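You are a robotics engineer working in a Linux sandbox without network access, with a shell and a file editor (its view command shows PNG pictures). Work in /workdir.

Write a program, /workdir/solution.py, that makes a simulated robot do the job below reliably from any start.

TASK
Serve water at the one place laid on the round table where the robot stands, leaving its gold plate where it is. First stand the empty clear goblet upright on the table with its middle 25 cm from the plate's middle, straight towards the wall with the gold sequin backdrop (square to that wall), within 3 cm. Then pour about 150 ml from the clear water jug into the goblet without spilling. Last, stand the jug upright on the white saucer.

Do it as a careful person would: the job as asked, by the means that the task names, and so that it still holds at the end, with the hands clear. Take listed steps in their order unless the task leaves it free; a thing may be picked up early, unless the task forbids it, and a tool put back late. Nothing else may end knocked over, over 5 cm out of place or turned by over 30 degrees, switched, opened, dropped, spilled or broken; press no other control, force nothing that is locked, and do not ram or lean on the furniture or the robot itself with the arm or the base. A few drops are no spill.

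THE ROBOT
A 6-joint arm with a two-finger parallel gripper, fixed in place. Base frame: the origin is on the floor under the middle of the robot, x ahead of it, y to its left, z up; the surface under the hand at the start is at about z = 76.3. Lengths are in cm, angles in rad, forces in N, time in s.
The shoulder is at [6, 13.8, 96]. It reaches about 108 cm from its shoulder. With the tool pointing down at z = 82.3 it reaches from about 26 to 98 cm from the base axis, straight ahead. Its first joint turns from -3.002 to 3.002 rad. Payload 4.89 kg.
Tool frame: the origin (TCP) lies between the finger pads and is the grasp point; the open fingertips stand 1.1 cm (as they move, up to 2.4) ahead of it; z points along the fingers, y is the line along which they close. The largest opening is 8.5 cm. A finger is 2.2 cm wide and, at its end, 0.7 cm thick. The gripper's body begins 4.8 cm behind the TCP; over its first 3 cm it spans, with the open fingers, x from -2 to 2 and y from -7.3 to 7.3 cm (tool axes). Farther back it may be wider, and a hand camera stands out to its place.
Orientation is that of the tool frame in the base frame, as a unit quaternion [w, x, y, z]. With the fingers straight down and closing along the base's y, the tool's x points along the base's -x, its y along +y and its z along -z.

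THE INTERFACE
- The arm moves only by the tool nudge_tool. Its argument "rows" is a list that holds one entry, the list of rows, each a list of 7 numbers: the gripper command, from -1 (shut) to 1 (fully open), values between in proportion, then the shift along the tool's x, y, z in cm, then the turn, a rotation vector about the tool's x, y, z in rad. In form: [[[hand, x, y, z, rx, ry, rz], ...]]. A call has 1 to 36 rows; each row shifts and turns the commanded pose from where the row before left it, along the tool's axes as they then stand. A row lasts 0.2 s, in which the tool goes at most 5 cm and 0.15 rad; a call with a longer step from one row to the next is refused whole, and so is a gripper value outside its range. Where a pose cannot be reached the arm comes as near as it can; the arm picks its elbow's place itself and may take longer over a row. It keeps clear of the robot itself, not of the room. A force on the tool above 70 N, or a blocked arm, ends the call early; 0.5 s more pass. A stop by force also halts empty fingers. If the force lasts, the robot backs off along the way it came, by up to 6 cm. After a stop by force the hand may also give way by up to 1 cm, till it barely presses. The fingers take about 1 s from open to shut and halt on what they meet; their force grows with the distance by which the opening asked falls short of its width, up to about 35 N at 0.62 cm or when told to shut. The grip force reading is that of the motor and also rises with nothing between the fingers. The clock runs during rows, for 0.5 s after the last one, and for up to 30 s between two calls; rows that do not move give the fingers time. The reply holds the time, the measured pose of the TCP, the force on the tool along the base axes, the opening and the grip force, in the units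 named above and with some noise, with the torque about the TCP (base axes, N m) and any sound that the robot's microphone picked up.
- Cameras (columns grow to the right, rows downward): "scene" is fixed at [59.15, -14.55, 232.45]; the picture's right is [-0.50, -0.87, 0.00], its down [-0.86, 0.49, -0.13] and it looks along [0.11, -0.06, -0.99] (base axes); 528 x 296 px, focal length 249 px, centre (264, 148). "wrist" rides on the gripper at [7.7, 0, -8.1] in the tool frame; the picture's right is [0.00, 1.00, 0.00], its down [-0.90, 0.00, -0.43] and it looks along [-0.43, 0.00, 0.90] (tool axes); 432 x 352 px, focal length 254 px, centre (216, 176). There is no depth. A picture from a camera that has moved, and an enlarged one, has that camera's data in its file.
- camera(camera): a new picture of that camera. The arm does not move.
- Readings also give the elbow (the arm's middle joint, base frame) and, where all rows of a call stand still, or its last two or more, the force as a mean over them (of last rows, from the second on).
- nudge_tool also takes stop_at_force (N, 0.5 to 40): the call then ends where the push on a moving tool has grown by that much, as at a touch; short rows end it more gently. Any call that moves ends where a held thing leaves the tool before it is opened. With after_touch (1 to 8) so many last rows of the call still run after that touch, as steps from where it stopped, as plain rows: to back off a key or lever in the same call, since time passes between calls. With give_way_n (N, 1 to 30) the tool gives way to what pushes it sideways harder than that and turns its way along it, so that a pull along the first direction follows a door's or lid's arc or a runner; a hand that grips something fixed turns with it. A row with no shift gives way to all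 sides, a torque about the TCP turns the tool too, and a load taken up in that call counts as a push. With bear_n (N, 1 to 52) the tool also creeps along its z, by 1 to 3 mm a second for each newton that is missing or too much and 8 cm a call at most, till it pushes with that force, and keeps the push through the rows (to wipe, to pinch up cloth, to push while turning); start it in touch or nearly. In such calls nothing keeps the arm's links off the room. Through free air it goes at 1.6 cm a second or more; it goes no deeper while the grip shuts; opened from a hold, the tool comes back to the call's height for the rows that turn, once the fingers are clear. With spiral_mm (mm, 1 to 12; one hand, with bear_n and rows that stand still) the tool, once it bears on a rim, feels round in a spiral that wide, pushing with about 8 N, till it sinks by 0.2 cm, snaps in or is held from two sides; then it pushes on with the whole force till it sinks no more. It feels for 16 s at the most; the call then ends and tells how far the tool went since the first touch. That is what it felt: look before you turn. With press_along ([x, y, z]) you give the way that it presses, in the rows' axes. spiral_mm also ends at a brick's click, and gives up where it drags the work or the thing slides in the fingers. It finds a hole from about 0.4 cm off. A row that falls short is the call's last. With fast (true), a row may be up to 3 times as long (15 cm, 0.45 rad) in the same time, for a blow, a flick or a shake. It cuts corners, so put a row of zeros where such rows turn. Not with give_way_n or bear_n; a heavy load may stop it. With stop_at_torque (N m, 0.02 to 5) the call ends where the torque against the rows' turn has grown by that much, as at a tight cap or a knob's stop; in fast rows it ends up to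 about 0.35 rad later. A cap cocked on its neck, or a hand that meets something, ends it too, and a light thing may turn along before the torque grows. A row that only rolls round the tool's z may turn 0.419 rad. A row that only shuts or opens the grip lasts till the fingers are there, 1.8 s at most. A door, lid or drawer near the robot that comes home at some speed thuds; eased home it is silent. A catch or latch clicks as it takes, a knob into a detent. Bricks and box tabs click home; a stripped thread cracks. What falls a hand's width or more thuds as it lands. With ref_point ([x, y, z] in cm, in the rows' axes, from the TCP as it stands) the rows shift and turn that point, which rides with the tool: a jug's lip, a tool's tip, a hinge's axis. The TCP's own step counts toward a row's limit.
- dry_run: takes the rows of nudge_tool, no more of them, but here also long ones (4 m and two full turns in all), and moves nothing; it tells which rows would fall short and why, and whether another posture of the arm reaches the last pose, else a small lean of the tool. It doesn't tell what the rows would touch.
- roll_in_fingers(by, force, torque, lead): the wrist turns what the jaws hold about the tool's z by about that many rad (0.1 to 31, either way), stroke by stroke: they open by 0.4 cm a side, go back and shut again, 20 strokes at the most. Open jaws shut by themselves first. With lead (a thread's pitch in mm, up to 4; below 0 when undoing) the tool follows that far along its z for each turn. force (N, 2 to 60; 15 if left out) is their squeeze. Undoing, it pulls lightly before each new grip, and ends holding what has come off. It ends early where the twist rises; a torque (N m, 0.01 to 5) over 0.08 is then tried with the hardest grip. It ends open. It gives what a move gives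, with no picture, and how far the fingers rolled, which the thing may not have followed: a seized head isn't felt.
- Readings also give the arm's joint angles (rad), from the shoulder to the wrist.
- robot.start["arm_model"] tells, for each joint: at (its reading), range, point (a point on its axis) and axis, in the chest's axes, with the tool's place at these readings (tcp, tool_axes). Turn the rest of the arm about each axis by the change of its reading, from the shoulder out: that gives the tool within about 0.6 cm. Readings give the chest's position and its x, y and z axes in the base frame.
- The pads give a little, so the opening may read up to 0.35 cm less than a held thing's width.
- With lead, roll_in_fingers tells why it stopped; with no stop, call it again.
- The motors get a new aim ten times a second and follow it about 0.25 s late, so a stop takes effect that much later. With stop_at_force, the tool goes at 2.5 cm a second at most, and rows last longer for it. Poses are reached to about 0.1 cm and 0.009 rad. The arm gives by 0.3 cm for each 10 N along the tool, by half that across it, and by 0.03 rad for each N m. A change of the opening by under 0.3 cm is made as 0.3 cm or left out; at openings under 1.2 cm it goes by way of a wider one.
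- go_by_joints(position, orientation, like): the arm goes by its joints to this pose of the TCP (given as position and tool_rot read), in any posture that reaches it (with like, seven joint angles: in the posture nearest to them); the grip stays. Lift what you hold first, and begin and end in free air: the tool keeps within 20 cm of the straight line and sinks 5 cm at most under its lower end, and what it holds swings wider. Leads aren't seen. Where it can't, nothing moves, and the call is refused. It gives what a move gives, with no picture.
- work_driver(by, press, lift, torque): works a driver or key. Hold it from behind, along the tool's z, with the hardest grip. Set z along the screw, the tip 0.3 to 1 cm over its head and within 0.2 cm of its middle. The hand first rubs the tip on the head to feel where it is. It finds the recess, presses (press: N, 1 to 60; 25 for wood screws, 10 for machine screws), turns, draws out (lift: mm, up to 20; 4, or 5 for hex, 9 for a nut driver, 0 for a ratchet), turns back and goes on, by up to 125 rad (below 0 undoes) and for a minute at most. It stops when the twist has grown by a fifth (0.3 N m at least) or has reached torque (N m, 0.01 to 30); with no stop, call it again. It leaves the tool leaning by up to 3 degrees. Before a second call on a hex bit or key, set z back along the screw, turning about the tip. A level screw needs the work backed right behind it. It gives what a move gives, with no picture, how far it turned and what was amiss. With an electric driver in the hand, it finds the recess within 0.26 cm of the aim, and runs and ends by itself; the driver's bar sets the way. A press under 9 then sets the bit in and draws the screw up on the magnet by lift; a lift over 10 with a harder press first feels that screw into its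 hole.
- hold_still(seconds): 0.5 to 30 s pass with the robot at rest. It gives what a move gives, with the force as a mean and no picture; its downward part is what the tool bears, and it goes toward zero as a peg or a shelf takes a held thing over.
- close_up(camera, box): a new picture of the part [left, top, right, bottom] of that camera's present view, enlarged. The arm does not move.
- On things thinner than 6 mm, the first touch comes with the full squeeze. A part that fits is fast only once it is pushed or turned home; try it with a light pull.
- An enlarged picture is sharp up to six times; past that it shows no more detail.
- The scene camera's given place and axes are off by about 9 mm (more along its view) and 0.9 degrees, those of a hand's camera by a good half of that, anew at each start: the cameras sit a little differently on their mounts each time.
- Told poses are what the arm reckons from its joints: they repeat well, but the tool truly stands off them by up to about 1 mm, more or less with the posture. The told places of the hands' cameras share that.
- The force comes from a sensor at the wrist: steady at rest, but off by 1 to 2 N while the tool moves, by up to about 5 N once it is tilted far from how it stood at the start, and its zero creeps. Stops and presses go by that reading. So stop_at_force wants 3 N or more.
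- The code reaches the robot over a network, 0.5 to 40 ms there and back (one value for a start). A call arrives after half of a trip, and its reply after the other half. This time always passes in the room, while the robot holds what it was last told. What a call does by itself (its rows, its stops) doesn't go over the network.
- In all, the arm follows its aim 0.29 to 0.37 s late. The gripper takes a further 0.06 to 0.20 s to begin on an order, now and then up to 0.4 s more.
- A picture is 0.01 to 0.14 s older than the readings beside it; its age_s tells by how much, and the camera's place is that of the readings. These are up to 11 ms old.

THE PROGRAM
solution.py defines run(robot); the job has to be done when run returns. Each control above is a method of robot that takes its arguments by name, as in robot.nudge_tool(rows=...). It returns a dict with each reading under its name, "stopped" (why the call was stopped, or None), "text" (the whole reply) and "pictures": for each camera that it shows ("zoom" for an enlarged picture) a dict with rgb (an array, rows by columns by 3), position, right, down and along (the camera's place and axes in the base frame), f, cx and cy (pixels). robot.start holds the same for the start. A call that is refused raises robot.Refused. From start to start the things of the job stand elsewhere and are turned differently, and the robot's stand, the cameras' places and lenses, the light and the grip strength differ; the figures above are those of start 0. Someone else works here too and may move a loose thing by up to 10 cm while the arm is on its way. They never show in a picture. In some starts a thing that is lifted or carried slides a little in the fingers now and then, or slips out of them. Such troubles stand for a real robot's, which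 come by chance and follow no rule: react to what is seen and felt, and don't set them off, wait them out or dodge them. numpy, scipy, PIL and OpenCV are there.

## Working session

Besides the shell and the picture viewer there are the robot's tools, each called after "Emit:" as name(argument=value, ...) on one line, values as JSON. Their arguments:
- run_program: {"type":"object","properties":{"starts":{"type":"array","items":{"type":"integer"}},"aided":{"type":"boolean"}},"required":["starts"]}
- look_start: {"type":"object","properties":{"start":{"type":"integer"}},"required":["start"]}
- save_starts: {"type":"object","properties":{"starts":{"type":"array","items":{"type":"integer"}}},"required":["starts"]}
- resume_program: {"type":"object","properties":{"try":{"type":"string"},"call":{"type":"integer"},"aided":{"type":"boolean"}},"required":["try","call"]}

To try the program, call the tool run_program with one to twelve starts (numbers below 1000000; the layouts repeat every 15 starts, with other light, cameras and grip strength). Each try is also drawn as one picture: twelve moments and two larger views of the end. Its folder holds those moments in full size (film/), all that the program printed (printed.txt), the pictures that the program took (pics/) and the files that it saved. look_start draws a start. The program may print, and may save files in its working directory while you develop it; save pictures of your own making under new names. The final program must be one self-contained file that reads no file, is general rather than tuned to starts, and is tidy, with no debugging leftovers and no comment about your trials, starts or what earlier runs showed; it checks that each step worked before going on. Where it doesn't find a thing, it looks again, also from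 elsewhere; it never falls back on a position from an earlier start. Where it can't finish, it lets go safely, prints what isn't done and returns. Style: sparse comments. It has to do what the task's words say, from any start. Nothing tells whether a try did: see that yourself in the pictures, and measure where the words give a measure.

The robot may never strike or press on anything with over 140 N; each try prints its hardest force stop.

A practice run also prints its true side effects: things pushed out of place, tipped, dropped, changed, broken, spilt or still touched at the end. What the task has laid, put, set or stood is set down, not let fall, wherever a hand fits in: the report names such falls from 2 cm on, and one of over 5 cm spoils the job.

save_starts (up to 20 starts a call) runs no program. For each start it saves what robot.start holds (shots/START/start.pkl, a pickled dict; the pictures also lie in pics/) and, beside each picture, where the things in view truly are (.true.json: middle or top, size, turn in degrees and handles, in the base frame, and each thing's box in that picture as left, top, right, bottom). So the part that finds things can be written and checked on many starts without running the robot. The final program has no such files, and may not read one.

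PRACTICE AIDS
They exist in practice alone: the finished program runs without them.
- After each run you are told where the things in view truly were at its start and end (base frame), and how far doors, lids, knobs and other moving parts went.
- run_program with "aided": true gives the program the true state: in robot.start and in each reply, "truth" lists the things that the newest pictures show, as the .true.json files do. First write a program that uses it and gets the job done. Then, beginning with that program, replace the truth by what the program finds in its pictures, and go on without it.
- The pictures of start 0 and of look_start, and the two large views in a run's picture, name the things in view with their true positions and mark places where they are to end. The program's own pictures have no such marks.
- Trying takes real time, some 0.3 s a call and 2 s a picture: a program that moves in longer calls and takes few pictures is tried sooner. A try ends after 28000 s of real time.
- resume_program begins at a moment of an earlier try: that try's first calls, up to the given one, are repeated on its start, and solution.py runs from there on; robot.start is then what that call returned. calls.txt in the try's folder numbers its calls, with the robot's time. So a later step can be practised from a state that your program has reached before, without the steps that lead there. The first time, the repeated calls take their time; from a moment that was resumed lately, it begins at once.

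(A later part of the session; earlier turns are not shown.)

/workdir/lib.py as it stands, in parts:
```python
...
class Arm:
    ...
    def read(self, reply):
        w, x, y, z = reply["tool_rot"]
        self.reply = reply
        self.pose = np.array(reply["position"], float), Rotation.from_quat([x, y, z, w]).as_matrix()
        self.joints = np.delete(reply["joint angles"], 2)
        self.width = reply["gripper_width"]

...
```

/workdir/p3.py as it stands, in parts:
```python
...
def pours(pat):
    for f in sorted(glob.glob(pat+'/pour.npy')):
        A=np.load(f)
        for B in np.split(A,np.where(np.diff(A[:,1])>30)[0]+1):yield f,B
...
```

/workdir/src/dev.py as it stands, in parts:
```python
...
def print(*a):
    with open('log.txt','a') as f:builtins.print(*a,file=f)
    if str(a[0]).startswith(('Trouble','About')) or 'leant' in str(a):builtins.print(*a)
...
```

```bash
cd /workdir && ls runs | tail -80 && grep -n "ML_PER_RAD\|DRAIN_TIME" src/*.py
```

```text
019_start7
020_start7
021_start3
022_start3
023_start3
024_start3
025_start3
026_start15
026_start16
026_start17
026_start18
026_start19
026_start20
026_start21
026_start22
026_start23
026_start24
026_start28
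026_start29
027_start15
027_start22
028_start15
028_start16
028_start17
028_start18
028_start19
028_start20
028_start21
028_start23
028_start24
028_start28
028_start29
028_start4
029_start0
029_start16
029_start4
029_start9
030_start30
030_start31
030_start32
030_start33
030_start34
030_start35
030_start36
030_start37
030_start40
030_start41
030_start42
030_start43
031_start20
031_start32
031_start35
031_start37
031_start38
031_start39
031_start42
031_start44
031_start45
031_start46
031_start49
031_start52
032_start42
033_start1
033_start10
033_start12
033_start2
033_start3
033_start9
034_start1
035_start1
036_start1
036_start10
036_start11
036_start13
036_start14
036_start4
036_start5
036_start6
036_start7
036_start8
src/i_water.py:3:ML_PER_RAD, DRAIN_TIME, ML_PER_NEWTON = 1720.0, 3.4, 102.0
src/i_water.py:24:        drained = np.maximum(self.above_lip, 0) * (1 - np.exp(-seconds / DRAIN_TIME))
src/i_water.py:31:        self.above_lip += angle * ML_PER_RAD * RANDOM.normal(1, 0.1, self.COUNT)
src/j_job.py:287:                    tilt_by(min(missing / ML_PER_RAD, 0.03), 1)
```

```bash
cd /workdir && cat src/i_water.py src/j_job.py
```

```text
# ---------------------------------------------------------------- measuring the water

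ML_PER_RAD, DRAIN_TIME, ML_PER_NEWTON = 1720.0, 3.4, 102.0
BOWL_VOLUMES, BOWL_LEVELS, BOWL_RADII = [42, 58, 91, 150, 297], [8.1, 8.6, 9.5, 11, 14.8], [3.05, 3.3, 3.52, 3.6, 3.4]


class Flow:
    """Reckons how much has left the jug from its tilt and the load on the wrist (a particle filter).

    Water above the lip drains away exponentially. The load's zero creeps, and jumps whenever the arm moves.
    """

    COUNT = 30000

    def __init__(self, time):
        self.time = time
        self.above_lip = RANDOM.uniform(-1500, 0, self.COUNT)
        self.gone, self.zero = np.zeros((2, self.COUNT))
        self.weights = np.ones(self.COUNT)
        self.force, self.zero_variance = np.zeros(3), 1e8

    def wait_until(self, time):
        seconds, self.time = time - self.time, time
        drained = np.maximum(self.above_lip, 0) * (1 - np.exp(-seconds / DRAIN_TIME))
        self.gone += drained
        self.above_lip += 0.4 * RANDOM.standard_t(2, self.COUNT) - drained
        self.zero_variance += 1.25 ** 2 * seconds

    def tilted(self, time, angle):
        self.wait_until(time)
        self.above_lip += angle * ML_PER_RAD * RANDOM.normal(1, 0.1, self.COUNT)
        self.zero_variance += 42 ** 2

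    def weighed(self, time, force):
        self.wait_until(time)
        jolt, self.force = ML_PER_NEWTON * apart(force, self.force), force
        self.zero_variance += max(jolt - 6, 0) ** 2
        surprise = self.gone - ML_PER_NEWTON * force[2] - self.zero
        variance = self.zero_variance + 1.8 ** 2
        self.zero += surprise * self.zero_variance / variance
        self.zero_variance *= 1 - self.zero_variance / variance
        weights = self.weights * (1 + surprise ** 2 / variance / 8) ** -4.5
        weights /= weights.mean()
        shares = weights + 6  # unlikely guesses die out slowly, so that later readings can revive them
        kept = np.searchsorted(np.cumsum(shares), (np.arange(self.COUNT) + RANDOM.random()) * shares.mean())
        self.above_lip, self.gone, self.zero = self.above_lip[kept], self.gone[kept], self.zero[kept]
        self.weights = (weights / shares)[kept]

    def poured(self):
        return np.average(self.gone, weights=self.weights)

    def pending(self):
        return np.average(np.maximum(self.above_lip, 0), weights=self.weights)


def goblet_volume(view, goblet):
    """The water in the goblet, from the height of its bluish surface, or None if that doesn't show."""
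    def contrast(volume):
        level, radius = (np.interp(volume, BOWL_VOLUMES, table) for table in (BOWL_LEVELS, BOWL_RADII))
        rings = view.sample(blue, over(goblet) + [ring(share * radius, level) for share in np.linspace(0.85, 1.15, 6)])
        return np.nan_to_num(rings[:3].mean() - rings[3:].mean())

    blue = np.clip(-view.warmth, 0, 0.04)
    volume = max(range(BOWL_VOLUMES[0], BOWL_VOLUMES[-1], 2), key=contrast)
    return volume if contrast(volume) > 0.008 else None


# ---------------------------------------------------------------- the job

CLOSE_LOOKS = {"plate": (2, 48), "saucer": (2, 30), "goblet": (9, 28), "jug": (19, 28)}  # height, distance
STEPS = ("stand the goblet beyond the plate", "pour the water", "stand the jug on the saucer")
ENOUGH = SERVING - 20


class Waiter:
    def __init__(self, robot):
        self.arm, self.eyes = Arm(robot), Eyes(robot)
        self.things = self.eyes.things
        self.camera = compose(inverse(self.arm.pose), self.eyes.first["wrist"].told)
        self.wall = None
        self.hold = None
        self.served = 0.0
        self.doubted = []
        self.undone = STEPS

    # ---- looking

    def look_out(self, azimuth, pitch, height):
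        """Takes a picture facing away from the robot."""
        places = [over(SHOULDER[:2] + out * heading(azimuth + aside), height)
                  for aside in (0, 0.15, 0.3, 0.5) for out in (45, 52)]
        postures = [joints_for((place, pointing(azimuth, pitch)), -1) for place in places]
        posture = max(postures, key=lambda q: min(clearance(q, self.things), 5))
        if clearance(posture, self.things) > 0:
            self.arm.travel(posture, self.things)
        return self.eyes.picture()

    def find_stand(self):
        views = chain([self.eyes.first["scene"]], (self.look_out(turn, 0.5, 42) for turn in (0, -0.7, -1.3, 0.7, 1.4)))
        for view in views:
            match, place = match_stand([view], [0, 0], 150, 1.5, np.arange(0, np.pi, 0.06))
            if match > 0.27:
                self.things["stand"] = place
                return
        raise Trouble("the middle of the table was not found")

    def find_wall(self, ahead):
        for turn in (0.4, 0, 0.9, -0.5, 1.6, 2.4):
            self.wall = match_backdrop(self.look_out(ahead + turn, -0.35, 55))
            if self.wall is not None:
                return
        raise Trouble("the gold backdrop was not found")

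    def survey(self):
        if "stand" not in self.things:
            self.find_stand()
        stand = self.things["stand"]
        ahead = bearing(stand[:2] - SHOULDER[:2])
        views = [self.look_out(ahead + turn, 0.65, 42) for turn in (0.65, 0)]
        self.eyes.refit_stand(8, 0.16)
        self.find_wall(ahead)
        middle = np.array([*(SHOULDER[:2] + 0.62 * apart(stand, SHOULDER) * heading(ahead + 0.33)), 0, 0])
        views.append(self.eyes.enlarged(over(middle, 5), 40))
        missing = list(OUTLINES)
        for turn in (0.3, 1.0, -0.3, None):
            for name in list(missing):
                if self.eyes.find(name, views, middle, 50, witnesses=1 if name == "plate" else 2):
                    missing.remove(name)
                    self.eyes.calibrate(1.6)
            if not missing:
                return
            if turn is not None:
                views.append(self.look_out(ahead + turn, 0.8, 36))
        raise Trouble("not found: " + ", ".join(missing))

    def looks_at(self, target, distance, pitches=(0.5, 0.8, 1.1)):
        """Yields the wrist camera's pictures of the target from different sides, the nearest first."""
        options = []
        for azimuth in bearing(target - SHOULDER) + np.arange(-2.8, 3.3, 0.4):
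            for pitch in pitches:
                axes = pointing(azimuth, pitch)
                pose = target - axes @ apply(self.camera, distance * np.array([0, -0.17, 0.985])), axes
                options += [(-norm((q - self.arm.joints) / JOINT_STEP), azimuth, q)
                            for q in (joints_for(pose, 1), joints_for(pose, -1)) if clearance(q, self.things) > 4]
        while options:
            _, taken, posture = best_first(options)[0]
            options = [option for option in options if abs(option[1] - taken) > 0.5]
            if self.attempt(self.arm.travel, posture, self.things):
                yield self.eyes.picture()

    def inspect(self, name):
        """Finds a thing from close by, near where it was."""
        height, distance = CLOSE_LOOKS[name]
        for searched in (False, True):
            target = over(self.things[name], height)
            for view in islice(self.looks_at(target, distance), 3):
                if self.eyes.find(name, [view, self.eyes.enlarged(target, 20)], self.things[name], 13):
                    self.eyes.calibrate(0.8)
                    self.eyes.refit_stand(2.5, 0.05)
                    return self.things[name]
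            if not searched:
                self.survey()
        raise Trouble(f"the {name} is not to be seen")

    def in_sight(self, name, state, camera):
        """Whether a camera would see a thing past the arm, with the load in that state."""
        joints, view = self.hold.joints(state), self.eyes.first[camera]
        eye = compose(self.hold.tool(state), self.camera) if camera == "wrist" else view.told
        points = apply(standing(self.things[name]), outline_points(name)[::6])
        if joints is None or not view.shows(apply(compose(view.told, inverse(eye)), points)).all():
            return False
        balls = arm_balls(joints, self.hold.load())[0]
        balls = balls[norm(balls[:, :3] - eye[0]) > 6]
        return np.mean([np.all(segment_gap(balls[:, :3], eye[0], point) > balls[:, 3]) for point in points]) > 0.85

    def seen_in_place(self, name):
        """Whether a thing shows where it is noted. Raises Trouble if it shows elsewhere."""
        known = self.things[name]
        views = self.eyes.both(over(known, CLOSE_LOOKS[name][0]), 18)
        seen = self.eyes.confirms(name, views) or self.eyes.find(name, views, known, 13)
        if apart(known, self.things[name]) > 0.6:
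            raise Trouble(f"the {name} has been moved")
        return seen

    def doubt_place(self, name):
        """Raises Trouble, for a closer look, the first time that a thing can't be made out in its place."""
        if all(apart(self.things[name], place) > 1 for place in self.doubted):
            self.doubted.append(self.things[name])
            raise Trouble(f"the {name} is not to be seen in its place")

    def water_in_goblet(self):
        """The volume that two looks at the goblet agree on, or None."""
        volumes = []
        for view in islice(self.looks_at(over(self.things["goblet"], 10), 22, (0.2, 0.3, 0.4)), 4):
            volume = goblet_volume(view, self.things["goblet"])
            if volume is not None:
                for other in volumes:
                    if abs(other - volume) < 15:
                        return (volume + other) / 2
                volumes.append(volume)
        return None

    # ---- handling

    def take(self, hold, place):
        arm, name = self.arm, hold.NAME
        tool = compose(standing(place), hold.grip)
        arm.opening = hold.OPENING
        arm.travel(joints_for(backed_off(tool, hold.APPROACH), hold.flip), self.things)
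        try:
            for distance in (hold.APPROACH / 2, 0):
                if not self.seen_in_place(name) and distance:
                    self.doubt_place(name)
                if arm.line(backed_off(tool, distance), 0.4, stop_at_force=4) and norm(arm.aim[0] - tool[0]) > 0.6:
                    raise Trouble(f"the hand met something on its way to the {name}")
        except Trouble:
            arm.line(backed_off(tool, hold.APPROACH), 1.2)
            raise
        self.hold = hold
        arm.grip(0)
        self.check_grip()
        self.carry(hold.rising(place), 1.0)

    def holding(self):
        return self.hold.WIDTHS[0] < self.arm.width < self.hold.WIDTHS[1]

    def check_grip(self):
        if not self.holding():
            raise Trouble(f"the {self.hold.NAME} is not in the hand")

    def check_slide(self):
        if self.hold.slide() > 1.4:
            raise Trouble(f"the {self.hold.NAME} has slid in the fingers")

    def watch_load(self):
        """Checks the grip, and updates how the jug sits in it."""
        arm, hold = self.arm, self.hold
        arm.rest()
        self.check_grip()
        seen = self.eyes.held_pose("jug", arm.pose, hold.grip) if hold.NAME == "jug" else None
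        if seen is not None:
            hold.grip = compose(inverse(seen), arm.pose)

    def load_state(self):
        return self.hold.state(self.hold.held(self.arm.aim))

    def follow(self, states, speed):
        self.arm.trace([self.arm.aim] + [self.hold.tool(state) for state in along(states, Hold.STEP)], speed)

    def carry(self, way, speed=1.5):
        if way is None:
            raise Trouble(f"there is no free way for the {self.hold.NAME}")
        if len(way) > 1:
            self.follow(way, speed)
            self.watch_load()

    def bring(self, way_from, name):
        """Carries the load to a thing, making sure of the thing's place as late as can be."""
        start = self.load_state()
        way = [start, *along(way_from(start) or [], Hold.STEP)]
        clear = [i for i, state in enumerate(way) if self.in_sight(name, state, "scene")]
        self.carry(way[:max(clear, default=0) + 1])
        missed = False
        for camera in ("scene", "wrist"):
            if self.clear_view(name, camera):
                if self.seen_in_place(name):
                    break
                missed |= self.eyes.has_shown(camera, name)
        else:
            if missed:
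                self.doubt_place(name)
        self.carry(way_from(self.load_state()))
        self.seen_in_place(name)

    def clear_view(self, name, camera):
        """Moves the load until the camera has a thing in sight. Returns whether that could be done."""
        start, shifts = self.load_state(), range(-24, 25, 8)
        if self.in_sight(name, start, camera):
            return True
        changes = np.array(list(product(shifts, shifts, (0, 8), np.arange(-2.4, 2.5, 0.3), [0])))
        states = start + changes[np.argsort(norm(changes / Hold.STEP))]
        good = (s for s in states if self.in_sight(name, s, camera) and self.hold.gap(s, self.things) > 3)
        way = first_found(self.hold.way(start, state, self.things) for state in islice(good, 5))
        if way:
            self.carry(way)
        return bool(way)

    def set_down(self, place):
        """Stands the load on the place that it hangs over."""
        arm, hold = self.arm, self.hold
        place = turned(place, self.load_state()[3])
        if hold.NAME == "jug":
            self.follow([self.load_state()] + hold.rising(place + [0, 0, 0, 0.2])[::-1], 0.7)
            arm.rest()
        if not arm.shift(-4 * UP, 0.12, stop_at_force=3.5):
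            raise Trouble(f"the {hold.NAME} did not come to stand")
        self.eyes.put(hold.NAME, place)
        self.let_go()

    def let_go(self):
        hold, self.hold = self.hold, None
        self.arm.grip(hold.OPENING)
        self.arm.line(backed_off(self.arm.aim, hold.APPROACH), 1.2)

    def free_hand(self):
        """Stands whatever the hand holds on the nearest free spot."""
        if not self.hold:
            return
        self.arm.rest()
        if not self.holding():
            self.let_go()
            return
        start = self.load_state()
        if start[4] > READY_TILT:
            self.follow([start, np.array([*start[:2], start[2] + 2, start[3], READY_TILT])], 2)
        self.watch_load()
        start, below = self.load_state(), self.hold.held(self.arm.pose)[0]
        spots = level_grid(below, 40, 4, 0).reshape(-1, 3)
        jug, goblet, saucer, middle = (over(self.things[name]) for name in ("jug", "goblet", "saucer", "stand"))
        among = np.minimum(segment_gap(spots, jug, goblet), segment_gap(spots, saucer, goblet)) < 10
        spots = sorted(spots[among & (norm(spots - middle) < TABLE_RADIUS - 15)], key=lambda spot: apart(spot, below))
        places = [np.array([*spot[:2], 0, 0]) for spot in spots] + [self.things[self.hold.NAME]]
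        for least_room, place in product((2.5, 1.2, 0.2), places):
            way = self.hold.way_to_stand(start, place, self.things, least_room)
            if way:
                self.carry(way)
                self.set_down(place)
                return
        raise Trouble(f"there is no free spot for the {self.hold.NAME}")

    def pour(self):
        """Tilts the jug step by step, weighing it in between."""
        def tilt():
            return self.load_state()[4]

        def tilt_by(angle, speed):
            if tilt() + angle > FULL_TILT:
                raise Trouble("the jug gives no more water")
            before = arm.pose[1]
            self.follow([self.load_state(), pouring_state(self.things["goblet"], yaw, tilt() + angle)], speed)
            flow.tilted(arm.reply["time"], -rotvec(arm.pose[1] @ before.T) @ rz(yaw)[:, 1])

        arm, yaw, wanted = self.arm, self.load_state()[3], SERVING - self.served
        flow = Flow(arm.reply["time"])
        watched, rests = tilt(), 0
        try:
            while flow.poured() + 0.3 * flow.pending() < wanted:
                missing, flowing = wanted + 10 - flow.poured() - flow.pending(), flow.poured() > 4
                if rests >= (8 if flowing else 5) and missing > 6:
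                    if not flowing and tilt() > watched + 0.13:
                        self.watch_load()
                        watched = tilt()
                    self.check_slide()
                    tilt_by(min(missing / ML_PER_RAD, 0.03), 1)
                    rests = 0
                force = arm.rest()
                flow.weighed(arm.reply["time"], force)
                rests += 1
                self.check_grip()
            tilt_by(-0.12, 2)
        finally:
            self.served += flow.poured()
        arm.rest(2)
        tilt_by(READY_TILT - tilt(), 1)
        self.watch_load()

    # ---- the steps

    def place_goblet(self, tolerances):
        plate = self.inspect("plate")
        goal = np.array([*(plate[:2] + GOBLET_FROM_PLATE * heading(self.wall)), 0, 0])
        for tolerance in tolerances:
            if apart(self.inspect("goblet"), goal) < tolerance:
                return
            self.take(*plan_moving("goblet", goal, self.things))
            self.carry(self.hold.way_to_stand(self.load_state(), goal, self.things))
            self.set_down(goal)
        raise Trouble("the goblet does not stay where it is put")

    def turn_jug(self):
        hold, way, place = plan_turning(self.things)
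        self.take(hold, self.things["jug"])
        self.carry(way)
        self.set_down(place)

    def fill_goblet(self):
        def way_from(start):
            options = best_first(pouring_options(hold, start, self.things))[:8]
            return first_found(hold.way(start, goal, self.things) for _, goal in options)

        self.inspect("saucer")
        for _ in range(3):
            jug = self.inspect("jug")
            hold = plan_pouring(self.things)
            if hold:
                break
            self.turn_jug()
        else:
            raise Trouble("there is no way to pour from the jug")
        self.take(hold, jug)
        self.check_slide()
        self.bring(way_from, "goblet")
        self.pour()

    def park_jug(self):
        for _ in range(3):
            if not self.hold:
                goal = seat(self.things["saucer"])
                if apart(self.inspect("jug"), goal) < 2:
                    return
                self.take(*plan_moving("jug", seat(self.inspect("saucer")), self.things))
            goal = seat(self.things["saucer"])
            self.bring(lambda start: self.hold.way_to_stand(start, goal, self.things), "saucer")
            self.set_down(goal)
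        raise Trouble("the jug does not stay where it is put")

    def work(self):
        if self.wall is None or any(name not in self.things for name in OUTLINES):
            self.survey()
        if self.served < ENOUGH:
            self.undone = STEPS
            self.place_goblet(tolerances=(1.5, 1.5, 2.0, 2.3))
            self.undone = STEPS[1:]
            self.fill_goblet()
        self.undone = STEPS[2:]
        self.park_jug()
        self.undone = STEPS[:1]
        self.place_goblet(tolerances=(2.6, 2.6))
        self.undone = ()
        self.served = self.water_in_goblet() or self.served
        if self.served < ENOUGH:
            self.undone = STEPS[1:2]
            raise Trouble("there is too little water in the goblet")

    def attempt(self, action, *arguments):
        try:
            action(*arguments)
        except (Trouble, self.arm.robot.Refused) as trouble:
            print(f"Trouble: {trouble}")
            return False
        return True

    def serve(self):
        home = self.arm.joints
        for _ in range(8):
            if self.attempt(self.free_hand) and self.attempt(self.work):
                break
        if self.attempt(self.free_hand):
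            self.attempt(self.arm.travel, home, self.things)
        print(f"About {self.served:.0f} ml served." + "".join(f" Not done: {step}." for step in self.undone))


def run(robot):
    Waiter(robot).serve()
```

```bash
cd /workdir && cat src/dev.py p3.py p7.py; cat src/b_things.py
```

```text
import pickle
np.set_printoptions(precision=2,suppress=True,linewidth=200)
import builtins
def print(*a):
    with open('log.txt','a') as f:builtins.print(*a,file=f)
    if str(a[0]).startswith(('Trouble','About')) or 'leant' in str(a):builtins.print(*a)
class Spy:
    """Passes calls on, saves pictures, and keeps the truth for logs only."""
    def __init__(s,robot):
        s.r=robot;s.start=robot.start
        if not all(c in (s.start.get('pictures') or {}) for c in('scene','wrist')):s.start=dict(s.start,pictures={c:robot.camera(camera=c)['pictures'][c] for c in('scene','wrist')})
        s.Refused=robot.Refused;s.n=0;s.last=None,None;s.T={};s.see(robot.start)
    def see(s,d):
        for t in d.get('truth') or []:
            n={'water jug':'jug'}.get(t['name'],t['name'])
            if n in('jug','goblet','saucer') and 'centre' in t or 'plate' in n:
                old=s.T.get(n);s.T[n]=t
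                held=W and W[0].hold and W[0].hold.NAME
                if n==held and 'centre' in t and 'tool_rot' in d:
                    w,x,y,z=d['tool_rot'];R=Rotation.from_quat([x,y,z,w]).as_matrix();c=R.T@(np.array(t['centre'])-d['position'])
                    if s.last[0] is W[0].hold and norm(c-s.last[1])>.3:print('!!SLID',n,c-s.last[1],'call',s.n,'w',d['gripper_width'],'tilt',t['tilt'])
                    s.last=W[0].hold,c
                if old and 'centre' in t and n!=held and norm(np.subtract(old['centre'],t['centre'])[:2])>1: print('!!MOVED',n,old['centre'],old['yaw'],t['centre'],t['yaw'],t['tilt'],'call',s.n)
    def __getattr__(s,name):
        f=getattr(s.r,name)
        def g(**kw):
            d=f(**kw);s.n+=1;s.see(d)
            if name in('camera','close_up'):
                P=list(d['pictures'].values())[0];w=W[0]
                pickle.dump(dict(P,tool=w.arm.pose,truth=dict(s.T),mounts=w.eyes.mounts,things=w.things,grip=w.hold and w.hold.grip,width=w.arm.width),open(f'v{s.n:03d}_{kw["camera"]}_{TAG[-1]}.pkl','wb'))
            if d.get('stopped'):print('   stop@',s.n,d['stopped'][:200],d['wrist_force'],d['gripper_width'])
            x={k:v for k,v in d.items() if k not in SKIP and k!='taken' and 'times' not in k and 'stopped' not in k}
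            if x:print('   extra@',s.n,x)
            return d
        return g
SKIP=('time','position','tool_rot','wrist_force','ft_torque','gripper_width','gripper_force','stopped','text','pictures','joint angles','elbow','chest position','chest axes','truth','arm_model','mean force',"joints allow a turn about the tool's z of")
W=[];TAG=['']
def tplace(n):
    t=W[0].arm.robot.T.get(n)
    if not t or 'centre' not in t:return None
    y=np.radians(t['yaw']);return np.array([*(t['centre'][:2]-2.2*(n=='jug')*heading(y)),y*(n=='jug')])
def perr(n):
    t=tplace(n);p=W[0].things.get(n)
    if t is None or p is None:return p
    return np.array([*(p[:2]-t[:2]),np.degrees(wrap(p[2]-t[2]))*(n=='jug')])
def logged(cls,name,after):
    f=getattr(cls,name)
    def g(self,*a,**k):
        TAG.append(name+'-'+(a[0] if a and isinstance(a[0],str) else W[0].hold.NAME if W and W[0].hold else ''))
        try:r=f(self,*a,**k)
        finally:TAG.pop()
        w=W[0];print(f'[{w.arm.robot.n} t={w.arm.reply["time"]:.0f}]',name,*after(w,r,*a));return r
    setattr(cls,name,g)
_hh=HandleHold.__init__
def hh(self,side,pitch,roll,flip):
    _hh(self,side,pitch,roll,flip);self.side,self.pitch=(side,round(roll)),round(pitch,1)
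HandleHold.__init__=hh
_init=Waiter.__init__
def init(self,robot):
    _init(self,Spy(robot));W.append(self)
Waiter.__init__=init
def load_report(w,r,*a):
    h=w.hold;p=h.held(w.arm.pose);s=h.state(p);s0=h.state(compose(w.arm.pose,inverse(h.planned)));t=w.arm.robot.T.get(h.NAME)
    out=[h.NAME,'w',w.arm.width,'F',w.arm.reply.get('mean force'),'slide',compose(inverse(h.grip),h.planned)[0],np.degrees(wrap((s-s0)[3:])).round(1),'tilt',np.degrees(s[4]).round(1),'roll',np.degrees(p[1][2,1]).round(1)]
    if t and 'centre' in t:out+=['ERR',apply(p,np.array([2.2,0,10.5] if h.NAME=='jug' else [0,0,7.4]))-t['centre'],'tilt',round(np.degrees(np.arccos(p[1][2,2]))),t['tilt'],'yaw',round(np.degrees(wrap(s[3]-np.radians(t['yaw']))))]
    return out
logged(Waiter,'survey',lambda w,r:[np.degrees(w.wall).round(1),*[perr(n) for n in OUTLINES]])
logged(Waiter,'inspect',lambda w,r,n:[n,r,'err',perr(n)])
logged(Waiter,'seen_in_place',lambda w,r,n:[n,CONF[-1],r,perr(n)])
logged(Waiter,'clear_view',lambda w,r,n,c:[n,c,r])
logged(Waiter,'turn_jug',lambda w,r:[perr('jug')])
CONF=[];_cf=Eyes.confirms
def cf(*a):
    CONF.append(_cf(*a));return CONF[-1]
Eyes.confirms=cf
PL=[]
def flowlog(name,k):
    f=getattr(Flow,name)
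    def g(s,t,v):
        f(s,t,v);a=W[0].arm
        PL.append([k,t,W[0].hold.state(compose(a.pose,inverse(W[0].hold.planned)))[4],W[0].load_state()[4],*a.reply['mean force' if k else 'wrist_force'],*a.reply['ft_torque'],a.width,s.poured(),s.pending()]);np.save('pour.npy',PL)
    setattr(Flow,name,g)
flowlog('tilted',0);flowlog('weighed',1)
logged(Waiter,'pour',lambda w,r:['served',round(w.served),'max tilt',np.degrees(np.array(PL)[:,3].max()).round(1)])
logged(Waiter,'water_in_goblet',lambda w,r:[r])
logged(Waiter,'free_hand',lambda w,r:[])
_gv=goblet_volume
def goblet_volume(*a):
    r=_gv(*a);print('   volume',r);return r
logged(Waiter,'take',lambda w,r,h,p:[h.NAME,getattr(h,'side',''),getattr(h,'pitch',''),h.flip,w.arm.width])
logged(Waiter,'watch_load',load_report)
logged(Waiter,'follow',lambda w,r,*a:[w.arm.width,w.arm.reply['gripper_force'],w.arm.reply['wrist_force']])
logged(Arm,'swing',lambda w,r,q:[q,w.arm.joints-q,w.arm.pose[0]-tool_pose(q)[0]])
logged(Waiter,'let_go',lambda w,r:[])
_hp=Eyes.held_pose
def hp(*a):
    r=_hp(*a)
    if r is None:print('   load not seen')
    return r
Eyes.held_pose=hp
def run(robot):
    import traceback
    try:Waiter(robot).serve()
    except Exception:print(traceback.format_exc()[-700:]);builtins.print('CRASHED')
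import numpy as np,glob,sys,cv2
def pours(pat):
    for f in sorted(glob.glob(pat+'/pour.npy')):
        A=np.load(f)
        for B in np.split(A,np.where(np.diff(A[:,1])>30)[0]+1):yield f,B
if __name__=='__main__':
  P=[p for a in sys.argv[1:] for p in pours(a)];H=230;M=np.full((H*len(P),1400,3),255,np.uint8)
  for k,(f,A) in enumerate(P):
    t=A[:,1]-A[-1,1];F=A[:,6]-np.median(A[:,6])
    for i in range(len(A)):
        x=int(1390+t[i]*10)
        cv2.circle(M,(x,int(H*k+170-F[i]*80)),2,(0,0,0) if A[i,0] else (0,0,255),-1)
        cv2.circle(M,(x,int(H*k+220-(np.degrees(A[i,2])-45)*6)),1,(255,0,0),-1)
        cv2.circle(M,(x,int(H*k+170-A[i,11]/102*80)),1,(0,160,0),-1)
    cv2.putText(M,f+' max %.1f'%np.degrees(A[:,2].max()),(5,H*k+15),0,.5,(0,0,0))
  cv2.imwrite('pics/m.png',M)
import numpy as np,sys,lib
from lib import *
from multiprocessing import Pool
Flow.COUNT=8000
def sim(a):
    seed,step,n0,n1=a
    r=np.random.default_rng(seed);lib.RANDOM=np.random.default_rng(seed+1)
    sig=r.uniform(1.2,2.4);gain=1720*r.normal(1,.05);tau=3.4*r.normal(1,.08)
    S=dict(t=0,above=-r.uniform(650,850),gone=0,zero=np.zeros(3))
    def wait(dt):
        d=max(S['above'],0)*(1-np.exp(-dt/tau));S['above']-=d;S['gone']+=d;S['t']+=dt;S['zero']=S['zero']+r.normal(0,1.0*dt**.5,3)
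    fl=Flow(0);rests=0
    def tilt(a):
        wait(1.2);S['above']+=a*gain;S['zero']=r.normal(0,30,3);fl.tilted(S['t'],a+r.normal(0,.001))
    while fl.poured()+.3*fl.pending()<150:
        missing,flowing=160-fl.poured()-fl.pending(),fl.poured()>4
        if rests>=(n1 if flowing else n0) and missing>6:
            tilt(min(missing/1720,step));rests=0
        wait(1.03)
        if rests and r.random()<(.1 if rests==1 else .02):S['zero']=S['zero']+r.normal(0,r.choice([6,10,25]),3)
        fl.weighed(S['t'],np.round((S['zero']+[0,0,S['gone']]+r.normal(0,sig,3))/102,2));rests+=1
    tilt(-.12)
    return S['gone'],S['t']
if __name__=='__main__':
  with Pool() as p:
    for c in [(.03,3,7),(.03,5,8),(.03,7,9),(.045,5,8),(.045,7,9),(.06,7,9)]:
        R=np.array(p.map(sim,[(s,*c) for s in range(400)]));g=R[:,0]
        print(c,'mean %.1f sd %.1f'%(g.mean(),g.std()),np.percentile(g,[0,1,5,95,99,100]).round(),'time %.0f'%R[:,1].mean(),flush=True)
# ---------------------------------------------------------------- the things' shapes
# Each in its own frame, with the origin under its middle. The jug's x points to its handle.

SAUCER_SEAT = 1.2
GOBLET_HEIGHT, BOWL_WIDEST = 14.8, 10.8
JUG_HEIGHT = 21.0
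JUG_LIP, JUG_TOE = np.array([-6.35, 0.0, 20.9]), np.array([-5.3, 0.0, 0.0])
HANDLE_GRIP, HANDLE_SLOPE = np.array([9.9, 0.0, 11.0]), 0.33
HANDLE_LINE = np.array([[4.7, 0, 17.8], [6.8, 0, 18.7], [9.0, 0, 17.7], [10.1, 0, 15.7], [10.3, 0, 13.6],
                        [9.9, 0, 11.0], [9.0, 0, 8.4], [7.8, 0, 6.3], [6.2, 0, 5.3]])
JUG_BALLS = np.vstack(
    [np.column_stack([ring(r - 2, z, 10), np.full(10, 2.2)])
     for r, z in ((5.1, 1.8), (6.0, 5), (5.8, 8.5), (5.4, 12), (4.9, 16), (5.0, 19.4))]
    + [np.column_stack([HANDLE_LINE, np.full(len(HANDLE_LINE), 1.4)]), [[-5.6, 0, 20.4, 0.9]]])
GOBLET_BALLS = np.array([[0, 0, 1, 3.3], [0, 0, 5.3, 3.3], [0, 0, 10, 4.2], [0, 0, 13, 4.3]])
FRAME_CORNERS = np.array([[-16, 0, 113], [-37.3, 0, 58], [-14.7, 0, 1], [14.7, 0, 1], [37.3, 0, 58], [16, 0, 113]])
BULK = {"plate": [(16.7, 0, 1.8)], "saucer": [(7.5, 0, 2.0)], "goblet": [(4.0, 0, GOBLET_HEIGHT)],
        "jug": [(6.0, 0, JUG_HEIGHT + 1)], "stand": [(19, 0, 0.6), (19, 23, 45), (27, 44, 70)]}


def seat(saucer):
    return np.array([*saucer[:3], SAUCER_SEAT])
```

```bash
cd /workdir && cat > p8.py <<'E'
import numpy as np,re,glob,os
from p3 import pours
def data():
    D=[]
    for d in sorted(glob.glob('runs/0[23]*')):
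        P=list(pours(d))
        P=[p for p in P if p[1].shape[1]>=13 and p[1][-1,11]>10]
        if len(P)!=1:continue
        log=open(d+'/log.txt').read()
        v=[int(x) for x in re.findall(r'volume (\d+)',log)]
        pit=re.findall(r'take jug (\(.*?\) [\d.]+)',log)
        if len(v)>=2:D.append((d[5:],P[0][1],np.mean(v[-2:]),v,pit))
    return D
if __name__=='__main__':
  for n,A,v,vs,pit in data():
    T=A[A[:,0]==0]
    print(n,'est %.0f pend %.0f'%(A[-1,11],A[-2,12]),'level',vs,'diff %.0f'%(v-A[-1,11]),'max tilt %.1f'%np.degrees(A[:,2].max()),'flow time %.0f'%(A[-1,1]-A[np.argmax(A[:,11]>4),1]),'dt %.2f'%np.median(np.diff(A[:,1])),pit)
E
python3 p8.py; python3 p3.py runs/036_start14 runs/036_start8 runs/036_start13 runs/031_start32 runs/036_start5
```

```text
027_start15 est 153 pend 0 level [136, 140] diff -15 max tilt 76.4 flow time 34 dt 1.00 ['(1, 0) 0.6']
028_start15 est 151 pend 0 level [166, 160] diff 12 max tilt 74.9 flow time 39 dt 1.00 ['(1, 0) 0.6']
028_start17 est 153 pend 0 level [144, 156] diff -3 max tilt 77.5 flow time 36 dt 1.00 ['(1, 3) 0.7999999999999999']
028_start18 est 152 pend 0 level [162, 170] diff 14 max tilt 76.9 flow time 28 dt 1.00 ['(1, 3) 0.7999999999999999']
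028_start19 est 156 pend 0 level [154, 140] diff -9 max tilt 76.7 flow time 32 dt 1.00 ['(-1, 3) 0.7999999999999999']
028_start20 est 156 pend 0 level [152, 156, 160] diff 2 max tilt 81.3 flow time 32 dt 1.00 ['(-1, 3) 0.7999999999999999', '(-1, 3) 0.7999999999999999']
028_start21 est 154 pend 0 level [146, 156] diff -3 max tilt 77.8 flow time 34 dt 1.10 ['(-1, 3) 0.7999999999999999']
028_start23 est 158 pend 0 level [166, 158] diff 4 max tilt 73.5 flow time 32 dt 1.00 ['(1, 0) 0.6']
028_start24 est 155 pend 0 level [160, 158] diff 4 max tilt 74.2 flow time 32 dt 1.10 ['(1, 0) 0.6']
028_start28 est 152 pend 0 level [144, 146] diff -7 max tilt 76.5 flow time 89 dt 1.00 ['(1, 3) 0.6']
028_start29 est 156 pend 0 level [146, 138] diff -14 max tilt 74.7 flow time 37 dt 1.10 ['(1, 0) 0.6']
028_start4 est 154 pend 0 level [154, 152] diff -1 max tilt 77.7 flow time 36 dt 1.00 ['(-1, 3) 0.7999999999999999']
029_start16 est 155 pend 0 level [164, 152] diff 3 max tilt 75.7 flow time 32 dt 1.00 ['(1, 3) 0.7999999999999999']
029_start4 est 152 pend 0 level [138, 142] diff -12 max tilt 74.3 flow time 81 dt 1.00 ['(-1, 3) 0.7999999999999999']
029_start9 est 151 pend 0 level [120, 130] diff -26 max tilt 76.6 flow time 59 dt 1.00 ['(1, 3) 0.7999999999999999']
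030_start30 est 158 pend 0 level [150, 142] diff -12 max tilt 74.0 flow time 40 dt 1.00 ['(1, 0) 0.6']
030_start31 est 155 pend 0 level [148, 136] diff -13 max tilt 75.9 flow time 79 dt 1.00 ['(-1, 0) 0.8999999999999999']
030_start33 est 154 pend 0 level [154, 154] diff -0 max tilt 73.7 flow time 65 dt 1.10 ['(1, 3) 0.7999999999999999']
030_start34 est 153 pend 0 level [138, 134] diff -17 max tilt 73.6 flow time 77 dt 1.00 ['(-1, 0) 0.6']
030_start35 est 151 pend 0 level [138, 148] diff -8 max tilt 76.4 flow time 27 dt 1.00 ['(-1, 3) 0.7999999999999999', '(-1, 3) 0.7']
030_start36 est 151 pend 0 level [138, 150] diff -7 max tilt 78.0 flow time 30 dt 1.10 ['(-1, 3) 0.7999999999999999']
030_start40 est 159 pend 0 level [160, 148] diff -5 max tilt 75.4 flow time 52 dt 1.00 ['(1, 0) 0.6']
030_start41 est 153 pend 0 level [160, 166] diff 10 max tilt 81.0 flow time 59 dt 1.00 ['(-1, 3) 0.7999999999999999']
030_start43 est 153 pend 0 level [150, 154] diff -1 max tilt 72.3 flow time 80 dt 1.10 ['(1, 3) 0.6']
031_start20 est 151 pend 0 level [150, 158] diff 3 max tilt 77.6 flow time 32 dt 1.00 ['(-1, 3) 0.7999999999999999']
031_start32 est 152 pend 0 level [180, 176] diff 26 max tilt 75.3 flow time 64 dt 1.00 ['(1, 3) 0.6']
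031_start35 est 153 pend 0 level [156, 166] diff 8 max tilt 77.0 flow time 72 dt 1.00 ['(-1, 3) 0.7999999999999999']
031_start37 est 152 pend 0 level [144, 142] diff -9 max tilt 72.6 flow time 33 dt 1.10 ['(-1, 3) 0.7999999999999999']
031_start38 est 155 pend 0 level [150, 148] diff -6 max tilt 73.5 flow time 34 dt 1.00 ['(1, 3) 0.6']
031_start39 est 153 pend 0 level [162, 162] diff 9 max tilt 75.0 flow time 86 dt 1.00 ['(1, 0) 0.6']
031_start42 est 151 pend 0 level [158, 150] diff 3 max tilt 76.6 flow time 29 dt 1.10 ['(1, 3) 0.7999999999999999', '(1, 3) 0.7999999999999999', '(1, 3) 0.7999999999999999']
031_start44 est 155 pend 0 level [146, 158] diff -3 max tilt 78.6 flow time 34 dt 1.00 ['(1, 0) 0.6']
031_start45 est 158 pend 0 level [168, 156] diff 4 max tilt 76.3 flow time 42 dt 1.10 ['(1, 0) 0.6']
031_start46 est 153 pend 0 level [160, 158] diff 6 max tilt 77.8 flow time 59 dt 1.00 ['(-1, 0) 0.7999999999999999']
031_start49 est 151 pend 0 level [144, 144] diff -7 max tilt 76.9 flow time 30 dt 1.00 ['(-1, 3) 0.7999999999999999']
031_start52 est 152 pend 0 level [146, 138] diff -10 max tilt 80.0 flow time 56 dt 1.00 ['(-1, 3) 0.7999999999999999']
032_start42 est 152 pend 0 level [152, 156] diff 2 max tilt 77.3 flow time 29 dt 1.10 ['(1, 3) 0.7999999999999999', '(1, 0) 0.7999999999999999']
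033_start12 est 151 pend 0 level [148, 150] diff -2 max tilt 78.6 flow time 39 dt 1.00 ['(1, 3) 0.8', '(1, 3) 0.8', '(1, 3) 0.8']
033_start2 est 151 pend 0 level [142, 148] diff -6 max tilt 77.5 flow time 38 dt 1.10 ['(1, 3) 0.6', '(1, 3) 0.6', '(1, 3) 0.8']
033_start3 est 151 pend 0 level [146, 148] diff -4 max tilt 75.8 flow time 35 dt 1.00 ['(1, 3) 0.8', '(1, 0) 0.8', '(1, 0) 0.8']
033_start9 est 156 pend 0 level [138, 140] diff -17 max tilt 76.0 flow time 128 dt 1.00 ['(1, 0) 0.6', '(1, 0) 0.7', '(1, 0) 0.8']
036_start1 est 153 pend 0 level [158, 158] diff 5 max tilt 78.1 flow time 80 dt 1.00 ['(-1, 0) 0.9', '(-1, 3) 0.8', '(-1, 0) 0.8']
036_start11 est 152 pend 0 level [154, 160] diff 5 max tilt 78.3 flow time 126 dt 1.05 ['(-1, 3) 0.8', '(-1, 3) 0.8', '(-1, 0) 0.8']
036_start13 est 157 pend 0 level [170, 172] diff 14 max tilt 79.0 flow time 70 dt 1.00 ['(1, 3) 0.6', '(1, 3) 0.8', '(1, 0) 0.8']
036_start14 est 156 pend 0 level [186, 188] diff 31 max tilt 77.1 flow time 37 dt 1.00 ['(1, 0) 0.6', '(1, 3) 0.8', '(1, 0) 0.8']
036_start4 est 152 pend 0 level [158, 160] diff 7 max tilt 73.9 flow time 111 dt 1.00 ['(-1, 0) 0.6', '(-1, 3) 0.6', '(-1, 0) 0.8']
036_start5 est 151 pend 0 level [156, 166] diff 10 max tilt 74.8 flow time 32 dt 1.00 ['(-1, 3) 0.8', '(-1, 3) 0.8', '(-1, 0) 0.8']
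036_start6 est 156 pend 0 level [152, 160] diff -0 max tilt 78.0 flow time 121 dt 1.00 ['(-1, 3) 0.6', '(-1, 3) 0.7', '(-1, 3) 0.8']
036_start7 est 152 pend 0 level [144, 138] diff -11 max tilt 74.2 flow time 37 dt 1.00 ['(-1, 3) 0.9', '(-1, 3) 0.8', '(-1, 0) 0.8']
036_start8 est 157 pend 0 level [174, 180] diff 20 max tilt 76.8 flow time 45 dt 1.00 ['(1, 3) 0.6', '(1, 0) 0.8', '(1, 0) 0.8']
```

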